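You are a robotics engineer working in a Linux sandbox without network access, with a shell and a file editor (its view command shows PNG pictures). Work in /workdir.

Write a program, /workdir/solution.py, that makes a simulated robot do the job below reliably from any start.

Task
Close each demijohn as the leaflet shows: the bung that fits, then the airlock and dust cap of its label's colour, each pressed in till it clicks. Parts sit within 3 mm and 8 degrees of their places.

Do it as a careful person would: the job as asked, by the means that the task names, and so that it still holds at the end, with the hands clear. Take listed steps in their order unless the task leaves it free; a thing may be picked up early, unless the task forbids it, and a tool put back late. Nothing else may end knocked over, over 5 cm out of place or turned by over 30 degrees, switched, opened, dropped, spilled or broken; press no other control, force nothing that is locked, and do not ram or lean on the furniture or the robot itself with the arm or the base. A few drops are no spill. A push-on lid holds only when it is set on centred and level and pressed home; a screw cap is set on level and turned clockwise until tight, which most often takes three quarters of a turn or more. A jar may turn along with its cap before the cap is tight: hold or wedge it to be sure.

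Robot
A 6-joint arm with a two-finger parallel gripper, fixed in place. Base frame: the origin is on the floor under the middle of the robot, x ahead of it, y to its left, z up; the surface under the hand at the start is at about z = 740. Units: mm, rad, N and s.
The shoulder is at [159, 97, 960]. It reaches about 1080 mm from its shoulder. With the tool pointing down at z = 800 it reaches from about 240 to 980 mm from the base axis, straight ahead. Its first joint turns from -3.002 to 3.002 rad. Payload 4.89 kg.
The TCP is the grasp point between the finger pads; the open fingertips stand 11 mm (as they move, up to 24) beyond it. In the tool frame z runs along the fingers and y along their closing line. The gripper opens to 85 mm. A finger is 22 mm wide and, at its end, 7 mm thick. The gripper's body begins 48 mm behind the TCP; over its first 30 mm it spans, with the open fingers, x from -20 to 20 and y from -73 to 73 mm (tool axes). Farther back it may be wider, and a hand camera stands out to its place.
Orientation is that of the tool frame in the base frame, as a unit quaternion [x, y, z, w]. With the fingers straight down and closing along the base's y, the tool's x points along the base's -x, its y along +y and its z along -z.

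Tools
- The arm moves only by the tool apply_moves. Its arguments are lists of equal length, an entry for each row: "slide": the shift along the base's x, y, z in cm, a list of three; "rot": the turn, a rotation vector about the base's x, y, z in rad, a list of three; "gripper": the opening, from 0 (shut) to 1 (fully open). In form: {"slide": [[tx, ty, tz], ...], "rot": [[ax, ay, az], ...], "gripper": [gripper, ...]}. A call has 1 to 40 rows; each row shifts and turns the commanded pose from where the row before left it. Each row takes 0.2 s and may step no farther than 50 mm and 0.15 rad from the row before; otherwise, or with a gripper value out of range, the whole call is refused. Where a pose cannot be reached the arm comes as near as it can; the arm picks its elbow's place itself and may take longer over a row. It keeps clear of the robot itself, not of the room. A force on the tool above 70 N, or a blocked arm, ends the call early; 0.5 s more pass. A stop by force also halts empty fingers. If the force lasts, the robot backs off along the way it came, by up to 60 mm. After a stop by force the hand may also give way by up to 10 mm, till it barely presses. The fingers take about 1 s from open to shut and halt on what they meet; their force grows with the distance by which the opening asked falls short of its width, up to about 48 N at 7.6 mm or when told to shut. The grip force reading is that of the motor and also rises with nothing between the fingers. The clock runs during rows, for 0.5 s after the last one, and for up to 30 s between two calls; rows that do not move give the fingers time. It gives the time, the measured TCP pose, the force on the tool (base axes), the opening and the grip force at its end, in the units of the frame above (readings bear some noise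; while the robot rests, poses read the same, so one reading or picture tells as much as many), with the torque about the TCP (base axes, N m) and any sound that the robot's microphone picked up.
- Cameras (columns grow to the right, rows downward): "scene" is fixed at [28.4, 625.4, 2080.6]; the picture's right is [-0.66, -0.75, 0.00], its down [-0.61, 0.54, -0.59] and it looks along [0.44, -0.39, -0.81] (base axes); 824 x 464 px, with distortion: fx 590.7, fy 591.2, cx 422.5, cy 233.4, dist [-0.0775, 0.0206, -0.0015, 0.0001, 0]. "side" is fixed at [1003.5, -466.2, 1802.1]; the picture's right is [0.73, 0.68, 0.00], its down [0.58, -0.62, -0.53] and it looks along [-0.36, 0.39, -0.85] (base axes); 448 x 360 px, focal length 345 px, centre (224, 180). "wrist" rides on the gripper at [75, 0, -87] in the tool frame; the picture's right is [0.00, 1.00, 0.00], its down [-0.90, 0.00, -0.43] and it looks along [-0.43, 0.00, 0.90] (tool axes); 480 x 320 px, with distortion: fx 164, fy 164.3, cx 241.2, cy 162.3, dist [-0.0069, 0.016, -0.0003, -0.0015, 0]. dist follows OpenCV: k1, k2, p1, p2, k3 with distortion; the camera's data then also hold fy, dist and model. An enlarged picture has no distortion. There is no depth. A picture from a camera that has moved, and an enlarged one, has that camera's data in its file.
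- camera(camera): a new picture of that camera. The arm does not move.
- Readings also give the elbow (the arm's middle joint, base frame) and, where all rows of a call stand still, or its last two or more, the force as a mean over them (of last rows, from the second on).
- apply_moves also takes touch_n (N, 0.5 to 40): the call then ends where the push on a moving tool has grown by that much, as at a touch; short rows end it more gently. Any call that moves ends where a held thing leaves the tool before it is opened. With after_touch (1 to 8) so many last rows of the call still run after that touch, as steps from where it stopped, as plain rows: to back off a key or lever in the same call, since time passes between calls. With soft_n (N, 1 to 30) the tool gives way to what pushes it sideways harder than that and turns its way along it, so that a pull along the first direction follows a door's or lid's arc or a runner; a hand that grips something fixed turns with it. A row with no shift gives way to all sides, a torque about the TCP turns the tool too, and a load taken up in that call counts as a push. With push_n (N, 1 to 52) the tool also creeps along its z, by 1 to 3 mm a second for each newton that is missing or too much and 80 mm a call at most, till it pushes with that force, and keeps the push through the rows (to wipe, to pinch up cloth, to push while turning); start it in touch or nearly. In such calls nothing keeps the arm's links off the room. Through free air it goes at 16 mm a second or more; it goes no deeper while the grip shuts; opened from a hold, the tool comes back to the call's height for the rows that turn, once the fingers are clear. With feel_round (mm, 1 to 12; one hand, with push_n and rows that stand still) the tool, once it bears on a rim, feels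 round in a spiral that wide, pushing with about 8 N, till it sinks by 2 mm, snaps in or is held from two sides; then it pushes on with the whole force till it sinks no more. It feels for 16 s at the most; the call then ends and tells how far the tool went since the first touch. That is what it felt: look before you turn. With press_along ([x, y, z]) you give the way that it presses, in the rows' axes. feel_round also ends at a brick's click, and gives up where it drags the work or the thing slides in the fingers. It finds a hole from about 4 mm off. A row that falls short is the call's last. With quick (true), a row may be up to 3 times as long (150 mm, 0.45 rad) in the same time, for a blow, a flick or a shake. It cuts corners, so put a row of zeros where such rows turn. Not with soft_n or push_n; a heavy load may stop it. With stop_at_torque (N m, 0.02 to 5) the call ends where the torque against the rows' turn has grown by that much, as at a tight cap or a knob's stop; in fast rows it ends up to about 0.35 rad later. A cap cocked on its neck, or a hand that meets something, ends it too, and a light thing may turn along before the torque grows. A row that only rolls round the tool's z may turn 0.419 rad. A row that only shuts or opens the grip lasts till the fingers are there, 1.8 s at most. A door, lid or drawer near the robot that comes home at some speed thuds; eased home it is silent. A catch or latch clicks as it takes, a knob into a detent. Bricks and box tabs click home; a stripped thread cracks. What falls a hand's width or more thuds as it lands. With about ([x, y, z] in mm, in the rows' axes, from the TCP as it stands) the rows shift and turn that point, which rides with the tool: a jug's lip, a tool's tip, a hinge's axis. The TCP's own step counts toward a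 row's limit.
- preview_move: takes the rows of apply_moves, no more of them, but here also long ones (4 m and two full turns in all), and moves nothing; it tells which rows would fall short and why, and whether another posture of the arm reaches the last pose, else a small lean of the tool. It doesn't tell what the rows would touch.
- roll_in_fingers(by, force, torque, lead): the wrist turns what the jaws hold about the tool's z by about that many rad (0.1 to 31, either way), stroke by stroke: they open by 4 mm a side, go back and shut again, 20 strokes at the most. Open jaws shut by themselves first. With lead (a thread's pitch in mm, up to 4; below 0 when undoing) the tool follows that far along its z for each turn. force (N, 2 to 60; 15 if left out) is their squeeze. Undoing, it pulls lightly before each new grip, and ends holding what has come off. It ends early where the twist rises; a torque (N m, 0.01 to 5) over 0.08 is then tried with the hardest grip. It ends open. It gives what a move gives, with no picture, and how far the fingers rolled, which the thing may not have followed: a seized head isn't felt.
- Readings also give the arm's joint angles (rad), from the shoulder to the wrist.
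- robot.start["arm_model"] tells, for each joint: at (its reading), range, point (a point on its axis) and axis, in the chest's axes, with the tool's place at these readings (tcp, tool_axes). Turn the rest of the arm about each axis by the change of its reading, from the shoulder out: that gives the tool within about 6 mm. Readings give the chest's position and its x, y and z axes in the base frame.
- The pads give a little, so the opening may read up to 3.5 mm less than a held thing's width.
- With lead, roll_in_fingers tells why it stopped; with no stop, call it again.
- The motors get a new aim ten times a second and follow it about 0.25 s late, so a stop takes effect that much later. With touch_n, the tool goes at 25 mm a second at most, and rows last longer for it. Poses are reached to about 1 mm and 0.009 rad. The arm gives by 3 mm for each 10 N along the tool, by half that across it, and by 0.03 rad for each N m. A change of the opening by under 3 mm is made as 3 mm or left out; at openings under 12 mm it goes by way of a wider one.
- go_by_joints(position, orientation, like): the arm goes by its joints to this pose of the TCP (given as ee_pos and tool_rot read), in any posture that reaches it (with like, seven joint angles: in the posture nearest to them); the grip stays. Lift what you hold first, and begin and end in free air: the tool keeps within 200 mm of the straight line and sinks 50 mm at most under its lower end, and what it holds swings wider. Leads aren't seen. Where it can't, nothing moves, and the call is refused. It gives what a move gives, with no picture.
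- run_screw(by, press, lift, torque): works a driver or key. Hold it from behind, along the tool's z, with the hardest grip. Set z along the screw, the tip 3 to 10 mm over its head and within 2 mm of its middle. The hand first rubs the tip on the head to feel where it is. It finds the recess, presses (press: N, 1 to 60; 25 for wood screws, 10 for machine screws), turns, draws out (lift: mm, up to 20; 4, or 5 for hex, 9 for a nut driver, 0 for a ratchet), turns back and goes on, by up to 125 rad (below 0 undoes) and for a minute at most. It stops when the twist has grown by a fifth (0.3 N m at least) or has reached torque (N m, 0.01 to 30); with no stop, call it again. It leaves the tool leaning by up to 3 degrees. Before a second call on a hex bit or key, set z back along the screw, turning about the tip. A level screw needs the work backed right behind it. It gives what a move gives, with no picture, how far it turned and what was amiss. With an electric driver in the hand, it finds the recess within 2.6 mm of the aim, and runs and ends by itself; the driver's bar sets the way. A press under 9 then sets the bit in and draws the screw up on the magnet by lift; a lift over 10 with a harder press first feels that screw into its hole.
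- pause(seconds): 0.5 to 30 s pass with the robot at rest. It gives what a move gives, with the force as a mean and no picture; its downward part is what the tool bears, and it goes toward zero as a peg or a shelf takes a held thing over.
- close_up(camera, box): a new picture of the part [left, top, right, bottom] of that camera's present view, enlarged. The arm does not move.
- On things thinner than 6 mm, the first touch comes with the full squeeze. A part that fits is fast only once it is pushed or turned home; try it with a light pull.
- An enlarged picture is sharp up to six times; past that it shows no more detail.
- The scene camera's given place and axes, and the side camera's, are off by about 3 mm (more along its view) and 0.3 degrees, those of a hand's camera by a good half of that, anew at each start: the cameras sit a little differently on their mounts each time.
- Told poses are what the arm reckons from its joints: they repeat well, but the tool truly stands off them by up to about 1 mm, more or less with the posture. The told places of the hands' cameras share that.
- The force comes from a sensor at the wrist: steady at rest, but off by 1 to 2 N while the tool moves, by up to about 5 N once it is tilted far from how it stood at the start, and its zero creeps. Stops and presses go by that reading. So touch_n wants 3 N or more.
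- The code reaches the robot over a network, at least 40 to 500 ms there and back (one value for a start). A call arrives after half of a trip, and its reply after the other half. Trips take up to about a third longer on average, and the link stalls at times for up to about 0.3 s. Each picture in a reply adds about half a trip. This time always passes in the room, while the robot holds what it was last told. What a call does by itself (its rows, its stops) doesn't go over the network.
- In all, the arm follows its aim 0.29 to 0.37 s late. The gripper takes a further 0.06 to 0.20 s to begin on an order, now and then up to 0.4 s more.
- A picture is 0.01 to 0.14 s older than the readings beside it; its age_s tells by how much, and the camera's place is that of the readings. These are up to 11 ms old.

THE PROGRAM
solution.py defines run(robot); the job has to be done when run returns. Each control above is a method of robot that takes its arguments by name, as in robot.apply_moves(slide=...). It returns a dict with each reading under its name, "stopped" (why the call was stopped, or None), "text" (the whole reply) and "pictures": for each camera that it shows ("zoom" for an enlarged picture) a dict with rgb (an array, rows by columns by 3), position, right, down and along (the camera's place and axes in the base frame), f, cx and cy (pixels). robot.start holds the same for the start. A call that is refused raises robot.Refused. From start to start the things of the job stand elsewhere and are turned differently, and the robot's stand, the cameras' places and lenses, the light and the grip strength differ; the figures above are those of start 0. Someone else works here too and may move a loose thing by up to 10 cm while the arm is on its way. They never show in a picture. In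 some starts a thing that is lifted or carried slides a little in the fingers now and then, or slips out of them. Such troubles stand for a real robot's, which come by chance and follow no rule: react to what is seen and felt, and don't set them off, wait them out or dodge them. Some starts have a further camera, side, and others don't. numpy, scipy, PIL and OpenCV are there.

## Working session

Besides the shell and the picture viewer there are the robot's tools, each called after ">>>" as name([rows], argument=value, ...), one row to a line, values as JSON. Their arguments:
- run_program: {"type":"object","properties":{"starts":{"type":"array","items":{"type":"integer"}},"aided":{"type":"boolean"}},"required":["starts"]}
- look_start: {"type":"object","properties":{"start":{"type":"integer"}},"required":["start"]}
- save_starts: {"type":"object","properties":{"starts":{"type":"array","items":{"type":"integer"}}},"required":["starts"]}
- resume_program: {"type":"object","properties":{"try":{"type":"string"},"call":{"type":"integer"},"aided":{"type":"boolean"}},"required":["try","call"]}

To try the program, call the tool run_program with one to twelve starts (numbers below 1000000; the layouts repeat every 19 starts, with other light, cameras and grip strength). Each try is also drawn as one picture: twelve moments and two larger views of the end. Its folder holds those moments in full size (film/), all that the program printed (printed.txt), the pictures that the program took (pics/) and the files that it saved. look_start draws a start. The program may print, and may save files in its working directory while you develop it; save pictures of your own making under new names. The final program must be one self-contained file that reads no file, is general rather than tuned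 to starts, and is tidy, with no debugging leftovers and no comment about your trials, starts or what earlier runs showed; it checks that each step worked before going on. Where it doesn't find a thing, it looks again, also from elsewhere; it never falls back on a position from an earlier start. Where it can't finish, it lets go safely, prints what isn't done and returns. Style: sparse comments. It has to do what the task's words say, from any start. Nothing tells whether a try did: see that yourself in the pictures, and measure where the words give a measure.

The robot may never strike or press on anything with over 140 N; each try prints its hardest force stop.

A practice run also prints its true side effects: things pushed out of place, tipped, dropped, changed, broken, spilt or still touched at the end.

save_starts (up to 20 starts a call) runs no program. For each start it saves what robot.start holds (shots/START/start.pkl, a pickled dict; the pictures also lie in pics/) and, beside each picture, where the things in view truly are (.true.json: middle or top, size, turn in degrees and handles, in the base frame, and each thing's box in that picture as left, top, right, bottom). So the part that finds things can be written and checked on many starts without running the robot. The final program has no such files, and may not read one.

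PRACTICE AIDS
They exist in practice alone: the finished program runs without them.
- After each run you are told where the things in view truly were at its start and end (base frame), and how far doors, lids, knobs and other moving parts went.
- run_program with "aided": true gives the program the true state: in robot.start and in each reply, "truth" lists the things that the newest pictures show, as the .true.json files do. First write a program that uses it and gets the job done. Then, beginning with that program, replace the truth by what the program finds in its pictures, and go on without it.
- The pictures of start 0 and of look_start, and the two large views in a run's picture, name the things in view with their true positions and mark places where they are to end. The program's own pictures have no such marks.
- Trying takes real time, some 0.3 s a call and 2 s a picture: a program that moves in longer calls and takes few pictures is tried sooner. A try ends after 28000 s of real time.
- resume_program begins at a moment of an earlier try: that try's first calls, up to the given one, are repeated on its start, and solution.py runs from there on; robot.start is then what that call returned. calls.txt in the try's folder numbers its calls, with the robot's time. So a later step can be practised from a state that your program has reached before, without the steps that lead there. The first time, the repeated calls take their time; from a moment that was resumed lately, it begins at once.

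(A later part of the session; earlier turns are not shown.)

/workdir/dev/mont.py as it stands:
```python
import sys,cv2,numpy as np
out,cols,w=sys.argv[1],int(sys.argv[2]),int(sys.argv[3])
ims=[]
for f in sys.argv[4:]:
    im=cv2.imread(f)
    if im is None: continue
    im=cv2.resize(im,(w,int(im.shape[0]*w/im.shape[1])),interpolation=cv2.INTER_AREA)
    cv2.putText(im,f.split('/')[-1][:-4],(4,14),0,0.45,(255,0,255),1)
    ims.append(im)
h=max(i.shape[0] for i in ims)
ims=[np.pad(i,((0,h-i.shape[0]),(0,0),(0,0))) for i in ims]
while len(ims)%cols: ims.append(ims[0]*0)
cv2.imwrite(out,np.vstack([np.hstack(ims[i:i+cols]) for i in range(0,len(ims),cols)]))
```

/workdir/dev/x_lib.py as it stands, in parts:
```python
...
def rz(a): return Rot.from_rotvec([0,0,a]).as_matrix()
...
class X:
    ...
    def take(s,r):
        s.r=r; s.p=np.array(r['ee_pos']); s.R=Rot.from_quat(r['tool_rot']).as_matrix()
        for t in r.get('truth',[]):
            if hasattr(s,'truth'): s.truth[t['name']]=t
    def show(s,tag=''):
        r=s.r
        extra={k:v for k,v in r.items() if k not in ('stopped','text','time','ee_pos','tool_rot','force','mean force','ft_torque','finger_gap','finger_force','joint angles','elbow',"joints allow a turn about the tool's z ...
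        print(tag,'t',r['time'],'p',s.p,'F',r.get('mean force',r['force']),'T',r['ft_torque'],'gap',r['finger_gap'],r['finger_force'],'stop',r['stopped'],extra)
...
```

View /workdir/my/m.png

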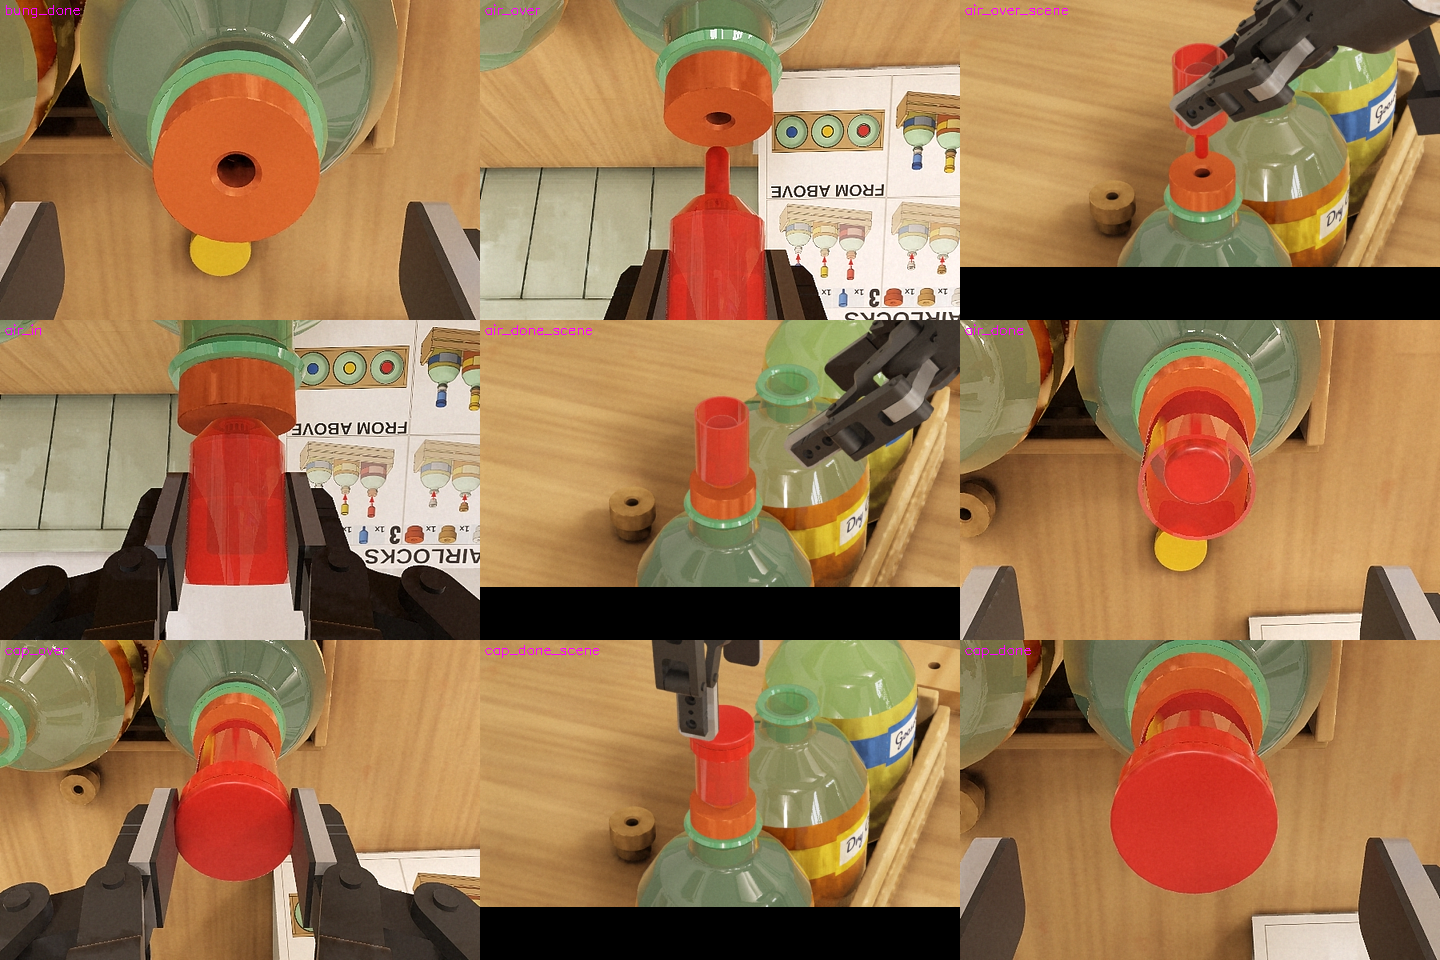

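```bash
cd /workdir
cd dev; cat > m2.py <<'EOF'
from x_lib import *
import json
def onplane(c,uv,z):
    d=c['along']+c['right']*(uv[0]-c['cx'])/c['f']+c['down']*(uv[1]-c['cy'])/c['f']
    return c['position']+d*(z-c['position'][2])/d[2]
def ray(c,uv):
    if 'dist' in c:
        K=np.array([[c['f'],0,c['cx']],[0,c['fy'],c['cy']],[0,0,1]])
        n=cv2.undistortPoints(np.array([[uv]],float),K,np.array(c['dist']))[0,0]
    else: n=[(uv[0]-c['cx'])/c['f'],(uv[1]-c['cy'])/c['f']]
    d=c['along']+c['right']*n[0]+c['down']*n[1]; return d/np.linalg.norm(d)
S=[pickle.load(open(f'../shots/{i}/start.pkl','rb')) for i in range(19)]
mid={0:(444,195),1:(408,188),3:(409,177),10:(453,207),11:(425,183),14:(447,173),15:(395,192),17:(493,228)}
for i,uv in mid.items():
    c=S[i]['pictures']['scene']; d=ray(c,uv); print(i,(c['position']+d*(936-c['position'][2])/d[2]).round())
# leaflet corners in starts 6, 7, 12, 16 (carrier frames known)
obs={6:((795,0),[(66,253),(248,115),(321,229),(181,373)]),7:((795,0),[(108,313),(219,142),(303,223),(236,380)]),12:((695,0),[(153,152),(322,81),(367,190),(222,275)]),16:((695,0),[(90,311),(237,163),(315,261),(221,418)])}
for k in range(4):
    A=np.zeros((3,3));b=np.zeros(3)
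    for i,(o,pts) in obs.items():
        c=S[i]['pictures']['scene']; d=ray(c,pts[k]); M=np.eye(3)-np.outer(d,d); A+=M; b+=M@(c['position']-[o[0],o[1],0])
    print('leaflet corner (v,u,z)',np.linalg.solve(A,b).round())
c=S[0]['pictures']['scene']
for uv in [(118,283),(722,178),(520,40)]:
    d=ray(c,uv); print((c['position']+d*(740-c['position'][2])/d[2]).round())
c=S[12]['pictures']['scene']
for uv in [(104,238),(510,92),(160,463),(445,463),(645,345)]:
    d=ray(c,uv); print((c['position']+d*(740-c['position'][2])/d[2]).round()-[695,0,0])
EOF
python3 m2.py
```

```text
0 [703. -43. 936.]
1 [746.  95. 936.]
3 [698.  -9. 936.]
10 [ 631. -403.  936.]
11 [ 558. -489.  936.]
14 [ 451. -597.  936.]
15 [ 678. -373.  936.]
17 [798.  47. 936.]
leaflet corner (v,u,z) [413. 531. 945.]
leaflet corner (v,u,z) [398. 111. 987.]
leaflet corner (v,u,z) [263.  87. 708.]
leaflet corner (v,u,z) [260. 510. 643.]
[1175.  707.  740.]
[ 304. -844.  740.]
[1180. -876.  740.]
[465. 743. 740.]
[ 437. -498.  740.]
[-156.  750.  740.]
[-416.  314.  740.]
[-439. -165.  740.]
```

```bash
cd /workdir/dev; cat >> m2.py <<'EOF'
print('----')
for i,(o,pts) in obs.items():
    c=S[i]['pictures']['scene']
    print(i,[ (c['position']+ray(c,p)*(742-c['position'][2])/ray(c,p)[2]-[o[0],o[1],0]).round().tolist() for p in pts[2:]])
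F={0:(705,-43,0),1:(745,95,0),2:(695,100,0),3:(697,-9,0),4:(492,421,45),5:(386,-668,-45),6:(795,0,0),7:(795,0,0),8:(527,456,45),9:(492,-491,-45),10:(631,-403,0),11:(558,-489,0),12:(695,0,0),13:(527,-527,-45),14:(451,-597,-45),15:(668,-385,-45),16:(695,0,0),17:(795,50,0),18:(420,600,45)}
pickle.dump(F,open('frames.pkl','wb'))
tiles=[]
for i in [2,8,12,16,10,11,18,15]:
    c=S[i]['pictures']['scene']; x0,y0,a=F[i]; R=rz(np.radians(a))
    u,v=np.meshgrid(np.arange(800,-900,-2.5),np.arange(550,-500,-2.5))
    P=np.stack([v,u,0*u+740],-1)@R.T+[x0,y0,0]
    d=P-c['position']; z=d@c['along']; xn=d@c['right']/z; yn=d@c['down']/z; r2=xn**2+yn**2; k=1+c['dist'][0]*r2+c['dist'][1]*r2**2
    im=cv2.remap(c['rgb'],(c['cx']+c['f']*xn*k).astype('f4'),(c['cy']+c['fy']*yn*k).astype('f4'),cv2.INTER_LINEAR)[:,:,::-1].copy()
    for g in range(-800,801,200): cv2.line(im,(int((800-g)/2.5),0),(int((800-g)/2.5),419),(255,255,0),1)
    for g in range(-400,401,200): cv2.line(im,(0,int((550-g)/2.5)),(679,int((550-g)/2.5)),(255,255,0),1)
    cv2.putText(im,str(i),(10,30),0,1,(0,0,255),2); tiles.append(cv2.resize(im,None,fx=.7,fy=.7,interpolation=cv2.INTER_AREA))
tiles.append(tiles[0]*0)
cv2.imwrite('../my/m.png',np.vstack([np.hstack(tiles[j:j+3]) for j in (0,3,6)]))
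EOF
python3 m2.py | sed -n '/----/,$p'
```

```text
----
6 [[197.0, 67.0, 742.0], [176.0, 488.0, 742.0]]
7 [[256.0, 106.0, 742.0], [198.0, 519.0, 742.0]]
12 [[269.0, 108.0, 742.0], [196.0, 521.0, 742.0]]
16 [[241.0, 154.0, 742.0], [217.0, 576.0, 742.0]]
```

View /workdir/my/m.png

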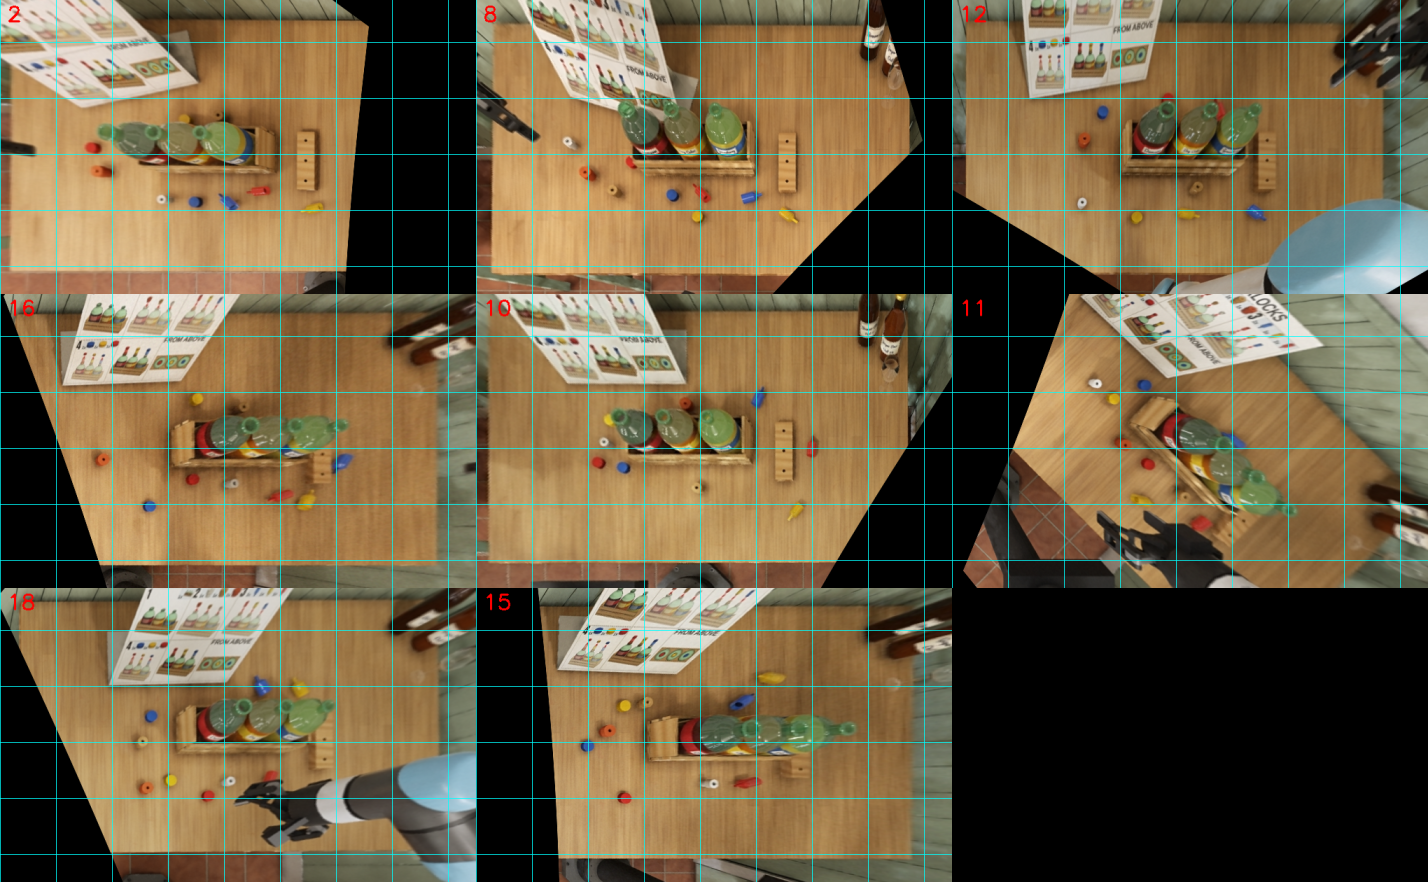

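```bash
cd /workdir/dev; cat > a_geom.py <<'EOF'
"""Close three demijohns: first the bungs, then the airlocks, then the dust caps.

Lengths are in mm. Every part is a solid of revolution; its pose is its middle and its axis,
which points from the end that goes in first to the top.
"""
import itertools
from dataclasses import dataclass

import cv2
import numpy as np
from scipy import ndimage
from scipy.spatial.transform import Rotation

UP = np.array([0.0, 0.0, 1.0])
TOOL_DOWN = np.diag([-1.0, 1.0, -1.0])
FULL_GAP = 85.0
FINGER_HALF_WIDTH = 11.0
FINGER_THICKNESS = 7.0
TABLE_Z = 740.0
NECK_HEIGHT = 196.0
NECK_PITCH = 125.0
CRATE_HALF = np.array([195.0, 70.0])
CRATE_HEIGHT = 78.0
BLOCK_HALF = np.array([100.0, 30.0])
BLOCK_HEIGHT = 24.0
BLOCK_PITCH = 70.0


class Trouble(Exception):
    """A step did not work; the caller may try it again."""


@dataclass(eq=False)
class Part:
    name: str
    kind: str
    colour: str
    outline: tuple      # (station along the axis, radius) from the lower end to the top
    grip_at: float      # station where the pads take it
    bare_to: float      # the fingers have to stay above this station while it goes in
    sinks: float        # how far its lower end goes below the rim that takes it
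    centre: np.ndarray = None
    axis: np.ndarray = None
    home: bool = False

    @property
    def half(self):
        return self.outline[-1][0]

    @property
    def radius(self):
        return max(r for _, r in self.outline)


def make_parts():
    parts = []
    for name, colour, head, plug in (("rubber", "orange", 19.75, 15.8), ("cork", "tan", 17.25, 13.0),
                                     ("silicone", "white", 14.5, 10.5)):
        outline = ((-15, plug - 1.5), (-12, plug), (1, plug), (1, head), (15, head))
        parts.append(Part(f"{name} bung", "bung", colour, outline, 8, -5, 16))
    for colour in ("red", "yellow", "blue"):
        outline = ((-35, 3.8), (-15, 3.8), (-15, 9.5), (-7, 16), (35, 16))
        parts.append(Part(f"{colour} airlock", "airlock", colour, outline, 15, -10, 20))
        parts.append(Part(f"{colour} dust cap", "cap", colour, ((-7, 18.75), (7, 18.75)), 3, -30, 9))
    return parts


def unit(v):
    v = np.asarray(v, float)
    return v / np.maximum(np.linalg.norm(v, axis=-1, keepdims=True), 1e-9)


def turn(vector):
    return Rotation.from_rotvec(vector).as_matrix()


def heading(angle):
    angle = np.asarray(angle, float)
    return np.stack([np.cos(angle), np.sin(angle), 0 * angle], -1)


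def across(axis):
    """Two unit vectors square to the axis; the first one is level."""
    first = unit(np.cross(UP, axis)) if abs(axis[2]) < 0.999 else np.array([1.0, 0.0, 0.0])
    second = unit(np.cross(axis, first))
    return np.cross(second, axis), second


def swing(a, b):
    """The smallest turn that takes direction a to direction b."""
    return Rotation.align_vectors([b], [a])[0].as_matrix()


def tip_depth(gap):
    """How far the fingertips stand beyond the TCP at this opening."""
    return np.sqrt(57.0 ** 2 - (gap / 2 - 5.5) ** 2) - 32.7


EOF
cat > b_arm.py <<'EOF'
class Kinematics:
    """Closed-form model of the arm, in the posture that it starts in (elbow up)."""

    def __init__(self, start):
        model = start["arm_model"]
        point = np.array(model["point"], float)
        side, wrist_axis, tool_axis = (np.array(model["axis"][i]) for i in (1, 5, 6))

        def in_plane(v):
            return np.linalg.norm(v - (v @ side) * side)

        self.base = point[0] + start["chest position"]
        self.upper = in_plane(point[3] - point[1])
        self.fore = in_plane(point[4] - point[3])
        self.offsets = [(point[i] - point[0]) @ side for i in (1, 4, 5)]
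        self.wrist = abs((point[6] - point[5]) @ wrist_axis)
        self.hand = (np.array(model["tcp"]) - point[5]) @ tool_axis
        self.limits = np.delete(np.array(model["range"], float), 2, axis=0) + [0.06, -0.06]
        self.limits[2, 0] = 0.3
        self.limits[4] = [0.4, np.pi - 0.4]

    def inverse(self, p, R):
        """Joint angles for tool poses, and how far inside the limits they are (negative: out of reach)."""
        x, z = R[..., 0], R[..., 2]
        w = p - self.base - self.hand * z
        reach = np.maximum(np.hypot(w[..., 0], w[..., 1]), self.offsets[2] + 1)
        q1 = np.arctan2(w[..., 1], w[..., 0]) - np.arcsin(self.offsets[2] / reach)
        out, side = heading(q1), heading(q1 + np.pi / 2)
        q5 = np.arccos(np.clip((z * side).sum(-1), -1, 1))
        pitch = np.arctan2(-(z * out).sum(-1), -z[..., 2])
        link = np.cos(pitch)[..., None] * out - np.sin(pitch)[..., None] * UP
        q6 = np.arctan2((R[..., 1] * link).sum(-1), -(x * link).sum(-1))
        w = w - self.wrist * link
        r, h = (w * out).sum(-1), w[..., 2]
        bend = (r * r + h * h - self.upper ** 2 - self.fore ** 2) / (2 * self.upper * self.fore)
        q3 = np.arccos(np.clip(bend, -1, 1))
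        q2 = np.arctan2(r, h) - np.arctan2(self.fore * np.sin(q3), self.upper + self.fore * np.cos(q3))
        q = np.stack(np.broadcast_arrays(q1, q2, q3, q2 + q3 - pitch, q5, q6), -1)
        return q, np.minimum(q - self.limits[:, 0], self.limits[:, 1] - q).min(-1)

    def forward(self, q):
        """Tool poses, and the ends of the forearm and of the wrist's links."""
        q1, q2, q3, q4, q5, q6 = (q[..., i, None] for i in range(6))
        out, side = heading(q[..., 0]), heading(q[..., 0] + np.pi / 2)

        def leaning(angle):
            return np.sin(angle) * out + np.cos(angle) * UP

        elbow = self.base + self.upper * leaning(q2) + self.offsets[1] * side
        wrist1 = elbow + self.fore * leaning(q2 + q3)
        wrist2 = wrist1 + (self.offsets[2] - self.offsets[1]) * side
        link = leaning(q2 + q3 - q4 + np.pi / 2)
        z = side * np.cos(q5) - leaning(q2 + q3 - q4) * np.sin(q5)
        x = -link * np.cos(q6) - np.cross(z, link) * np.sin(q6)
        wrist3 = wrist2 + self.wrist * link
        links = ((elbow, wrist1, 12), (wrist1 - 18 * side, wrist2, 5), (wrist2 - 15 * link, wrist3, 4))
        return wrist3 + self.hand * z, np.stack([x, np.cross(z, x), z], -1), links

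    def balls(self, q, gap, load=()):
        """The arm, the hand and its load as balls: their middles and radii."""
        p, R, links = self.forward(q)
        tip = tip_depth(gap)
        hand = [(0, 0, -z, 43) for z in np.linspace(105, self.hand + 18, 6)]
        hand += [(0, 0, -72, 24), (82, 0, -101, 35), (52, 0, -135, 20), *load]
        for s in (-1, 1):
            hand += [(x, s * (gap / 2 + 3.5), tip - z, 5.5) for x in (-6.5, 6.5) for z in (4, 14, 24)]
            hand += [(0, s * (gap / 2 + 10), tip - 36, 14), (0, s * (gap * 0.4 + 20), tip - 58, 21),
                     (0, s * 46, -80, 24)]
        hand = np.array(hand, float)
        middles = [p[..., None, :] + hand[:, :3] @ np.swapaxes(R, -1, -2)]
        for a, b, count in links:
            middles.append(a[..., None, :] + np.linspace(0, 1, count)[:, None] * (b - a)[..., None, :])
        middles = np.concatenate(middles, -2)
        return middles, np.r_[hand[:, 3], np.full(middles.shape[-2] - len(hand), 43.0)]


EOF
cat > c_room.py <<'EOF'
@dataclass(eq=False)
class Demijohn:
    rim: np.ndarray     # middle of the neck's top
    bore: float = 0.0
    colour: str = ""
    stack: float = 0.0  # height of what has been put on it


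def to_box(points, centre, along, half, height):
    """Distance to a box that stands on the table."""
    d = points - centre
    flat = np.stack([d @ along, d @ np.cross(UP, along)], -1)
    out = np.concatenate([np.abs(flat) - half, d[..., 2:] - height], -1)
    return np.linalg.norm(np.maximum(out, 0), axis=-1) + np.minimum(out.max(-1), 0)


def to_cylinder(points, centre, axis, radius, half):
    d = points - centre
    station = d @ axis
    out = np.stack([np.sqrt(np.maximum((d * d).sum(-1) - station ** 2, 0)) - radius, np.abs(station) - half], -1)
    return np.linalg.norm(np.maximum(out, 0), axis=-1) + np.minimum(out.max(-1), 0)


class Room:
    """What is known to stand on the table."""

    CELL = 10.0

    def __init__(self, parts):
        self.parts = parts
        self.table = TABLE_Z
        self.jars = []
        self.crate = None       # middle on the table, long direction
        self.block = None
        self.corner = None
        self.free = None        # distance to the nearest unknown thing, on a grid from self.corner
        self.wood = None        # grid cells where bare table was seen

    def distance(self, points, skip=None):
        """Distance from points to the nearest thing, the table's top left aside."""
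        best = np.full(points.shape[:-1], 300.0)
        if self.free is not None:
            cells = np.moveaxis((points - self.corner) / self.CELL, -1, 0)
            above = np.maximum(cells[2] - (self.free.shape[2] - 1), 0) * self.CELL
            best = np.minimum(best, np.hypot(ndimage.map_coordinates(self.free, cells, order=1, mode="nearest"), above))
        if self.crate is not None:
            best = np.minimum(best, to_box(points, *self.crate, CRATE_HALF, CRATE_HEIGHT))
        if self.block is not None:
            best = np.minimum(best, to_box(points, *self.block, BLOCK_HALF, BLOCK_HEIGHT))
        for jar in self.jars:
            r = np.linalg.norm((points - jar.rim)[..., :2], axis=-1)
            z = points[..., 2] - jar.rim[2]
            best = np.minimum(best, np.maximum(np.maximum(r - 57, z + 20), (r + z - 5) * 0.707))
            if jar is not skip:
                best = np.minimum(best, to_cylinder(points, jar.rim + (jar.stack / 2 - 15) * UP, UP, 22, jar.stack / 2 + 15))
        for part in self.parts:
            if part is not skip and part.centre is not None and not part.home:
                best = np.minimum(best, to_cylinder(points, part.centre, part.axis, part.radius, part.half))
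        return best

    def clearance(self, balls, skip=None):
        """Smallest distance from the balls to anything; fingertips and load may come down to the table."""
        middles, radii = balls
        gaps = self.distance(middles, skip) - radii
        over = np.where(radii > 20, middles[..., 2] - radii - self.table, np.inf)
        return np.minimum(gaps, over).min(-1)


@dataclass
class Hold:
    """A part's pose in the tool frame, and the opening with which the fingers pass it."""
    centre: np.ndarray
    axis: np.ndarray
    gap: float

    def balls(self, part):
        stations = np.linspace(-1, 1, 5) * max(part.half - 8, 0)
        return [(*(self.centre + s * self.axis), min(part.radius + 1, 20)) for s in stations]


class Planner:
    """Chooses grasps, hand poses and paths that are in reach and clear of things."""

    def __init__(self, kinematics, room):
        self.arm, self.room = kinematics, room

    def rate(self, p, R, offsets, gap, skip=None):
        """Joints, clearance and reach margin of poses, the worst over some offsets from each."""
        q, margin = self.arm.inverse(p[:, None] + offsets, R[:, None])
        margin = margin.min(1)
        clear = np.full(len(p), -1.0)
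        usable = margin > 0
        if usable.any():
            clear[usable] = self.room.clearance(self.arm.balls(q[usable], gap), skip).min(1)
        return q[:, 0], clear, margin

    @staticmethod
    def penalty(clear, margin):
        cost = 12 / np.maximum(clear, 0.1) + 3 * np.maximum(0.25 - margin, 0)
        return np.where((clear > 3) & (margin > 0), cost, np.inf)

    def grasps(self, part):
        """Ways to take the part, best first: (cost, position, orientation, hold)."""
        gap = 2 * part.radius + 14
        closed_tip = tip_depth(2 * part.radius)
        first, second = across(part.axis)
        upright = abs(part.axis[2]) > 0.7
        rolls = np.arange(0, 360, 15) if upright else -90 * np.sign(second[2]) + np.array([0, -8, 8, -16, 16, -24, 24])
        poses = []
        for roll, slant, flip in itertools.product(np.radians(rolls), np.radians(np.arange(0, 181, 7.5)), (1, -1)):
            side = np.cos(roll) * first + np.sin(roll) * second
            z = np.sin(slant) * side - np.cos(slant) * part.axis
            if z[2] > -0.65:
                continue
            y = flip * np.cross(part.axis, side)
            x = np.cross(y, z)
            grip = part.centre + (part.grip_at if part.axis[2] > -0.7 else abs(part.grip_at) * (part.kind == "bung")) * part.axis
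            low = grip[2] - FINGER_HALF_WIDTH * abs(x[2]) - (gap / 2 + FINGER_THICKNESS) * abs(y[2])
            beyond = min((low - self.room.table - 2.5) / -z[2], 15)
            if np.cos(slant) > 0.1:
                beyond = min(beyond, (part.grip_at - part.bare_to - FINGER_HALF_WIDTH * np.sin(slant)) / np.cos(slant))
            if beyond < 2.5:
                continue
            cost = 1.5 * (1 + z[2]) + 4 * abs(y[2]) + 0.1 * max(7 - beyond, 0)
            poses.append((grip + (beyond - closed_tip) * z, np.column_stack([x, y, z]), cost))
        if not poses:
            return []
        p, R, cost = (np.array(column) for column in zip(*poses))
        offsets = -np.array([0, 25, 55])[None, :, None] * R[:, None, :, 2]
        q, clear, margin = self.rate(p, R, offsets, gap, part)
        cost = cost + self.penalty(clear, margin) + 0.1 * np.abs(q[:, 5])
        return [(cost[i], p[i], R[i], Hold(R[i].T @ (part.centre - p[i]), R[i].T @ part.axis, gap))
                for i in np.argsort(cost) if np.isfinite(cost[i])]

    def puts(self, hold, centre, axes, skip=None, near=None, lift=35):
        """The best hand pose that brings the held part to this place, along one of the axes: (cost, p, R)."""
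        spins = np.radians(np.arange(0, 360, 10))
        R = np.concatenate([turn(spins[:, None] * axis) @ swing(hold.axis, axis) for axis in axes])
        p = centre - R @ hold.centre
        offsets = np.stack([0 * p, 0 * p + lift * UP, -45 * R[:, :, 2]], 1)
        q, clear, margin = self.rate(p, R, offsets, hold.gap, skip)
        cost = self.penalty(clear, margin) + 0.3 * np.abs(q[:, 4] - np.pi / 2) + 0.1 * np.abs(q[:, 5])
        if near is not None:
            cost = cost + 0.15 * np.abs(q - near).max(1)
        best = np.argmin(cost)
        return cost[best], p[best], R[best]

    def route(self, start, goal, gap, load=(), skip=None):
        """Joint waypoints from start to goal, over what is in the way."""
        def leg(a, b):
            steps = int(np.abs(b - a).max() / 0.025) + 2
            return self.room.clearance(self.arm.balls(np.linspace(a, b, steps), gap, load), skip)

        def exits(q):
            p, R, _ = self.arm.forward(q)
            inward = -unit((p - self.arm.base) * [1, 1, 0])
            own = leg(q, q)[0]
            found = [([q], 0.0, np.inf)]
            for back, rise in itertools.product((0, 70), (50, 110, 170, 240, 320)):
                for pull in (0, 50, 110, 180):
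                    way = np.array([p - back * R[:, 2], p - back * R[:, 2] + rise * UP + pull * inward])
                    joints, margin = self.arm.inverse(way, R)
                    if margin.min() > -0.02:
                        chain = [q, *joints] if back else [q, joints[1]]
                        clear = min(leg(a, b).min() for a, b in zip(chain, chain[1:]))
                        if clear > min(own - 3, 12):
                            found.append((chain, back + rise + pull, clear))
                            break
            return found, own

        (outs, own_start), (ins, own_goal) = exits(start), exits(goal)
        best, best_clear = None, 4.0
        for (out, *_), (into, *_) in sorted(itertools.product(outs, ins), key=lambda pair: pair[0][1] + pair[1][1]):
            clear = leg(out[-1], into[-1])
            ramp = 5.0 * np.arange(len(clear))
            wanted = np.minimum(30, np.minimum(own_start - 2 + ramp, own_goal - 2 + ramp[::-1]))
            if (clear >= wanted).all():
                return out + into[::-1]
            if clear.min() > best_clear:
                best, best_clear = out + into[::-1], clear.min()
        if best is None:
            raise Trouble("there is no clear way for the arm")
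        return best


EOF
cat > t_plan.py <<'EOF'
import pickle,json,time,sys
for f in ('a_geom','b_arm','c_room'): exec(open(f+'.py').read())
np.set_printoptions(precision=2,suppress=True,linewidth=150)
F=pickle.load(open('frames.pkl','rb')); F[11]=(558,-489,-45)
def truth(i):
    d={}
    for c in ['scene','wrist','side']:
        for t in json.load(open(f'../shots/{i}/pics/000_{c}.true.json'))['things']: d[t['name']]=t
    return d
for i in range(19):
    s=pickle.load(open(f'../shots/{i}/start.pkl','rb')); K=Kinematics(s)
    R=Rotation.from_quat(s['tool_rot']).as_matrix(); q,m=K.inverse(np.array(s['ee_pos']),R)
    if i<2: print(q,s['joint angles'],K.forward(q)[0],np.abs(K.forward(q)[1]-R).max(),K.upper,K.fore,K.offsets,K.wrist,K.hand)
    parts=make_parts(); room=Room(parts); T=truth(i)
    x,y,a=F[i]; u=heading(np.radians(a+90)); v=heading(np.radians(a)); o=np.array([x,y,740.])
    room.crate=(o,u); room.block=(o-310*u-30*v,v)
    room.jars=[Demijohn(o+k*125*u+196*UP,colour=c) for k,c in ((1,'red'),(0,'yellow'),(-1,'blue'))]
    for p in parts:
        t=T[p.name]; p.centre=np.array(t['centre']); ya=np.radians(t['yaw'])
        p.axis=UP if t['tilt']<45 else np.array([np.sin(ya),-np.cos(ya),0])
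    P=Planner(K,room); out=[]
    for kind,st,below in (('bung',14,0),('airlock',64,14),('cap',69,64)):
        for j in room.jars: j.stack=st
        for p in parts:
            if p.kind!=kind: continue
            jar=room.jars[{'orange':0,'tan':1,'white':2,'red':0,'yellow':1,'blue':2}[p.colour]]
            t0=time.time(); G=P.grasps(p); best=None; cache={}
            for c,pp,R,h in G:
                key=tuple(np.round(h.axis,2))
                if key not in cache: cache[key]=P.puts(h,jar.rim+(below-p.sinks+p.half)*UP,[UP],skip=jar)[0]
                tot=c+cache[key]
                if best is None or tot<best[0]: best=(tot,c,np.degrees(np.arccos(-R[2,2])),np.degrees(np.arctan2(-h.axis[0],-h.axis[2])))
            loc=((p.centre-o)@u,(p.centre-o)@v)
            if best is None or best[0]>2.6 or (kind!='airlock' and best[2]>1): out.append(f'{p.name} uv {loc[0]:.0f},{loc[1]:.0f} n={len(G)} '+('NONE' if best is None else 'tot %.1f g %.1f lean %.0f phi %.0f'%best))
    print(i,'; '.join(out))
EOF
python3 t_plan.py
```

```text
[-0.8  -0.06  1.53  1.48  1.57 -0.8 ] [-0.796, -0.054, 0.0, 1.531, 1.478, 1.569, -0.801] [ 483.  -240.1 1179.8] 2.220446049250313e-16 425.0404532623012 391.9928315171291 [np.float64(137.97137999999998), np.float64(7.036059999999988), np.float64(134.04661999999996)] 100.01834000000002 242.06221000000002
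0 rubber bung uv 56,-129 n=137 tot 1.2 g 0.4 lean 8 phi 7; cork bung uv 129,101 n=10 tot 2.5 g 1.8 lean 15 phi 15; silicone bung uv 149,-135 n=201 tot 1.2 g 0.4 lean 8 phi 7; red dust cap uv 258,29 n=31 tot 1.1 g 0.9 lean 15 phi 15; blue dust cap uv 343,60 n=85 tot 0.8 g 0.6 lean 15 phi -15
[ 0.55 -0.16  1.8   1.64  1.57  0.55] [0.548, -0.161, 0.0, 1.796, 1.637, 1.573, 0.548] [ 351.8  335.  1112.1] 2.220446049250313e-16 425.0545567875741 391.9859779701724 [np.float64(138.0074), np.float64(6.923630000000003), np.float64(133.99016999999998)] 99.99222000000002 242.12502
1 rubber bung uv 246,-229 n=301 tot 1.1 g 0.3 lean 8 phi -7; cork bung uv 101,-216 n=292 tot 1.1 g 0.3 lean 8 phi -7; silicone bung uv 271,-70 n=230 tot 1.3 g 0.5 lean 15 phi -15; red airlock uv -114,134 n=4 tot 3.3 g 2.4 lean 18 phi 98; yellow dust cap uv 371,-3 n=130 tot 0.7 g 0.5 lean 8 phi -7
2 rubber bung uv 401,-70 n=281 tot 1.0 g 0.3 lean 8 phi -7; cork bung uv -12,124 n=75 tot 1.6 g 0.8 lean 30 phi -30; silicone bung uv 180,-166 n=275 tot 1.1 g 0.3 lean 8 phi -7; yellow dust cap uv 121,115 n=11 tot 1.5 g 1.3 lean 23 phi 23
3 rubber bung uv 328,-34 n=280 tot 1.0 g 0.3 lean 8 phi 7; cork bung uv 346,-139 n=306 tot 1.1 g 0.3 lean 8 phi -7; silicone bung uv 135,-106 n=58 tot 1.4 g 0.6 lean 15 phi 15; blue dust cap uv 292,95 n=37 tot 1.1 g 0.9 lean 23 phi -22
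4 rubber bung uv 65,-139 n=197 tot 1.1 g 0.3 lean 8 phi 7; cork bung uv 362,129 n=207 tot 1.1 g 0.3 lean 8 phi -7; silicone bung uv 20,132 n=144 tot 1.4 g 0.6 lean 30 phi -30; blue airlock uv -59,-118 n=8 tot 3.9 g 3.4 lean 22 phi -105; yellow dust cap uv 294,16 n=65 tot 0.8 g 0.6 lean 15 phi 15
5 rubber bung uv 343,-284 n=306 tot 1.1 g 0.3 lean 8 phi -7; cork bung uv 411,-35 n=313 tot 1.1 g 0.3 lean 8 phi -7; silicone bung uv 28,-240 n=297 tot 1.1 g 0.3 lean 8 phi -7; yellow airlock uv 28,146 n=0 NONE; yellow dust cap uv 204,-113 n=65 tot 0.7 g 0.4 lean 8 phi 7; blue dust cap uv 177,126 n=0 NONE
6 rubber bung uv -6,-188 n=277 tot 1.2 g 0.4 lean 8 phi -7; cork bung uv 344,4 n=236 tot 1.2 g 0.4 lean 8 phi -7; silicone bung uv 271,25 n=181 tot 1.3 g 0.5 lean 15 phi 15; red airlock uv -205,137 n=9 tot 2.7 g 2.5 lean 45 phi 45; yellow dust cap uv 34,126 n=0 NONE
7 rubber bung uv 395,-261 n=318 tot 1.0 g 0.3 lean 8 phi -7; cork bung uv 151,-153 n=244 tot 1.2 g 0.4 lean 8 phi 7; silicone bung uv 72,-144 n=220 tot 1.3 g 0.5 lean 8 phi 7; blue dust cap uv 236,77 n=0 NONE
8 rubber bung uv 391,-74 n=291 tot 1.1 g 0.3 lean 8 phi -7; cork bung uv 295,-136 n=296 tot 1.1 g 0.3 lean 8 phi -7; silicone bung uv 452,33 n=232 tot 1.1 g 0.3 lean 8 phi -7; red dust cap uv 243,-25 n=26 tot 0.9 g 0.7 lean 8 phi 7
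9 rubber bung uv -86,148 n=132 tot 1.2 g 0.5 lean 15 phi -15; cork bung uv 348,54 n=265 tot 1.1 g 0.3 lean 8 phi -7; silicone bung uv 420,-109 n=310 tot 1.1 g 0.3 lean 8 phi -7; red dust cap uv 235,51 n=4 tot 2.2 g 2.0 lean 23 phi 22; yellow dust cap uv 140,-123 n=57 tot 0.6 g 0.4 lean 8 phi 7
10 rubber bung uv 33,148 n=131 tot 1.2 g 0.5 lean 15 phi -15; cork bung uv -6,-145 n=219 tot 1.1 g 0.3 lean 8 phi 7; silicone bung uv 314,14 n=278 tot 1.1 g 0.3 lean 8 phi -7; blue airlock uv -219,179 n=0 NONE; yellow dust cap uv 308,99 n=151 tot 0.6 g 0.4 lean 8 phi 7
11 rubber bung uv 168,-131 n=151 tot 1.1 g 0.3 lean 8 phi 7; cork bung uv -103,-112 n=62 tot 1.3 g 0.5 lean 15 phi 15; silicone bung uv 386,-49 n=280 tot 1.1 g 0.3 lean 8 phi -7; red dust cap uv 45,-114 n=32 tot 0.7 g 0.5 lean 8 phi 7; blue dust cap uv 250,74 n=4 tot 2.4 g 2.2 lean 23 phi 23
12 rubber bung uv 330,39 n=260 tot 1.1 g 0.3 lean 15 phi -15; cork bung uv -64,-127 n=131 tot 1.1 g 0.3 lean 8 phi 7; silicone bung uv 337,-182 n=309 tot 1.1 g 0.3 lean 8 phi -7; red dust cap uv 31,195 n=22 tot 1.0 g 0.7 lean 8 phi -7; blue dust cap uv 261,148 n=21 tot 1.3 g 1.1 lean 15 phi -15
13 rubber bung uv 322,28 n=245 tot 1.2 g 0.4 lean 15 phi -15; cork bung uv 267,-125 n=279 tot 1.1 g 0.3 lean 8 phi 7; silicone bung uv 254,46 n=130 tot 1.4 g 0.6 lean 23 phi 22
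14 rubber bung uv 13,119 n=24 tot 1.6 g 0.8 lean 8 phi 7; cork bung uv 329,-16 n=275 tot 1.1 g 0.3 lean 8 phi -7; silicone bung uv 366,-161 n=312 tot 1.1 g 0.3 lean 8 phi -7; red airlock uv -204,229 n=0 NONE; red dust cap uv 165,111 n=1 tot 3.1 g 2.9 lean 15 phi 15
15 rubber bung uv 351,32 n=152 tot 1.2 g 0.4 lean 15 phi 15; cork bung uv 222,129 n=31 tot 1.8 g 1.0 lean 8 phi -7; silicone bung uv -5,-151 n=232 tot 1.1 g 0.3 lean 8 phi 7; yellow dust cap uv 284,122 n=0 NONE
16 rubber bung uv 450,-49 n=296 tot 1.0 g 0.3 lean 8 phi -7; cork bung uv -33,132 n=106 tot 1.4 g 0.6 lean 15 phi 15; silicone bung uv -1,-132 n=175 tot 1.1 g 0.3 lean 8 phi 7; red dust cap uv 124,-115 n=31 tot 0.7 g 0.5 lean 8 phi 7; yellow dust cap uv 112,168 n=27 tot 1.3 g 1.1 lean 15 phi -15
17 rubber bung uv -47,-177 n=269 tot 1.2 g 0.4 lean 8 phi -8; cork bung uv 256,-12 n=120 tot 1.3 g 0.5 lean 15 phi 15; silicone bung uv 28,-171 n=260 tot 1.3 g 0.4 lean 8 phi -7; red airlock uv -105,136 n=0 NONE; yellow dust cap uv 350,18 n=66 tot 0.9 g 0.7 lean 15 phi 15; blue dust cap uv 25,117 n=0 NONE
18 rubber bung uv 288,-173 n=303 tot 1.1 g 0.3 lean 8 phi -7; cork bung uv 303,-12 n=209 tot 1.2 g 0.4 lean 15 phi 15; silicone bung uv -3,-151 n=233 tot 1.2 g 0.4 lean 8 phi 7; blue dust cap uv 260,85 n=0 NONE
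```

```bash
cd /workdir/dev; python3 - <<'EOF'
import re
s=open('c_room.py').read()
s=s.replace("cost = 1.5 * (1 + z[2]) + 4 * abs(y[2]) + 0.1 * max(7 - beyond, 0)","cost = np.arccos(-z[2]) * (1.5 if upright else 0.3) + 4 * abs(y[2]) + 0.1 * max(7 - beyond, 0)")
s=s.replace("cost = np.arccos(-z[2])","cost = np.arccos(min(-z[2], 1))")
open('c_room.py','w').write(s)
EOF
cat > t_common.py <<'EOF'
import pickle,json,time,sys,os
HERE=os.path.dirname(os.path.abspath(__file__))
for f in ('a_geom','b_arm','c_room','d_vision'):
    if os.path.exists(f'{HERE}/{f}.py'): exec(open(f'{HERE}/{f}.py').read())
np.set_printoptions(precision=2,suppress=True,linewidth=150)
F=pickle.load(open(HERE+'/frames.pkl','rb')); F[11]=(558,-489,-45)
def truth(i):
    d={}
    for c in ['scene','wrist','side']:
        for t in json.load(open(f'{HERE}/../shots/{i}/pics/000_{c}.true.json'))['things']: d[t['name']]=t
    return d
def setup(i):
    s=pickle.load(open(f'{HERE}/../shots/{i}/start.pkl','rb')); K=Kinematics(s)
    parts=make_parts(); room=Room(parts); T=truth(i)
    x,y,a=F[i]; u=heading(np.radians(a+90)); v=heading(np.radians(a)); o=np.array([x,y,740.])
    room.crate=(o,u); room.block=(o-310*u-30*v,v)
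    room.jars=[Demijohn(o+k*125*u+196*UP,colour=c) for k,c in ((1,'red'),(0,'yellow'),(-1,'blue'))]
    for p in parts:
        t=T[p.name]; p.centre=np.array(t['centre']); ya=np.radians(t['yaw'])
        p.axis=UP if t['tilt']<45 else np.array([np.sin(ya),-np.cos(ya),0])
    return s,K,room,parts,o,u,v
EOF
cat > t_plan2.py <<'EOF'
from t_common import *
for i in range(19):
    s,K,room,parts,o,u,v=setup(i); P=Planner(K,room)
    for p in parts:
        res=[]
        for st in (0,14,64):
            for j in room.jars: j.stack=st
            G=P.grasps(p); res.append((len(G),G[0][0] if G else 99))
        need={'bung':1,'airlock':2,'cap':2}[p.kind]
        if res[need][1]>2:
            d=p.centre-K.base; rad=unit(d*[1,1,0])
            print(i,p.name,'uv %.0f %.0f'%((p.centre-o)@u,(p.centre-o)@v),'r %.0f'%np.hypot(*d[:2]),'stem vs radial %.0f'%np.degrees(np.arctan2(np.cross(rad,-p.axis)[2],-p.axis@rad)) if p.kind=='airlock' else '',[(n,round(float(c),1)) for n,c in res])
EOF
python3 t_plan2.py
```

```text
0 cork bung uv 129 101 r 751  [(10, 2.1), (10, 2.1), (8, 2.4)]
4 blue airlock uv -59 -118 r 490 stem vs radial -107 [(8, 3.1), (8, 3.1), (8, 3.1)]
5 yellow airlock uv 28 146 r 876 stem vs radial 64 [(17, 0.8), (15, 0.9), (0, 99.0)]
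5 blue dust cap uv 177 126 r 831  [(46, 0.7), (42, 0.9), (2, 5.2)]
6 red airlock uv -205 137 r 895 stem vs radial 65 [(19, 1.9), (19, 1.9), (9, 2.3)]
6 yellow dust cap uv 34 126 r 861  [(27, 0.8), (24, 1.1), (0, 99.0)]
7 blue dust cap uv 236 77 r 846  [(43, 0.7), (37, 1.0), (0, 99.0)]
9 red dust cap uv 235 51 r 730  [(34, 0.8), (34, 0.9), (4, 2.5)]
10 blue airlock uv -219 179 r 974 stem vs radial 16 [(2, 3.9), (0, 99.0), (0, 99.0)]
11 blue airlock uv -87 149 r 851 stem vs radial 104 [(36, 0.7), (30, 0.7), (8, 2.0)]
11 blue dust cap uv 250 74 r 813  [(78, 0.6), (70, 1.0), (4, 2.6)]
14 red airlock uv -204 229 r 991 stem vs radial -42 [(4, 2.3), (0, 99.0), (0, 99.0)]
14 red dust cap uv 165 111 r 810  [(12, 1.3), (12, 1.3), (1, 2.3)]
15 yellow dust cap uv 284 122 r 935  [(17, 1.5), (12, 2.0), (0, 99.0)]
17 red airlock uv -105 136 r 873 stem vs radial -46 [(9, 1.6), (9, 1.6), (0, 99.0)]
17 blue dust cap uv 25 117 r 855  [(12, 1.3), (12, 1.3), (0, 99.0)]
18 blue dust cap uv 260 85 r 876  [(91, 0.6), (75, 0.8), (0, 99.0)]
```

```bash
cd /workdir/dev; cat > t_over.py <<'EOF'
from t_common import *
def proj(c,P):
    d=P-c['position']; z=d@c['along']; xn=d@c['right']/z; yn=d@c['down']/z
    k=1
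    if 'dist' in c: r2=xn**2+yn**2; k=1+c['dist'][0]*r2+c['dist'][1]*r2**2
    return np.stack([c['cx']+c['f']*xn*k,c['cy']+c.get('fy',c['f'])*yn*k],-1),z
tiles=[]
for i,box in [(11,(490,0,824,330)),(17,(90,0,424,330)),(13,(470,0,804,330)),(6,(490,0,824,330))]:
    s,K,room,parts,o,u,v=setup(i); c=s['pictures']['scene']
    R=Rotation.from_quat(s['tool_rot']).as_matrix(); q,m=K.inverse(np.array(s['ee_pos']),R)
    M,r=K.balls(q,85); uv,z=proj(c,M); Z=4
    im=cv2.resize(c['rgb'][:,:,::-1],None,fx=Z,fy=Z,interpolation=cv2.INTER_CUBIC)
    mask=np.zeros(im.shape[:2],'u1')
    for a,b,d in zip(uv,r,z): cv2.circle(mask,tuple(int((x+.5)*Z) for x in a),int(b*c['f']/d*Z),255,-1)
    cv2.drawContours(im,cv2.findContours(mask,cv2.RETR_LIST,cv2.CHAIN_APPROX_NONE)[0],-1,(0,255,255),2)
    tiles.append(cv2.resize(im[box[1]*Z:box[3]*Z,box[0]*Z:box[2]*Z],(560,560),interpolation=cv2.INTER_AREA))
cv2.imwrite('../my/m.png',np.vstack([np.hstack(tiles[:2]),np.hstack(tiles[2:])]))
EOF
python3 t_over.py
```

```text
(no output)
```

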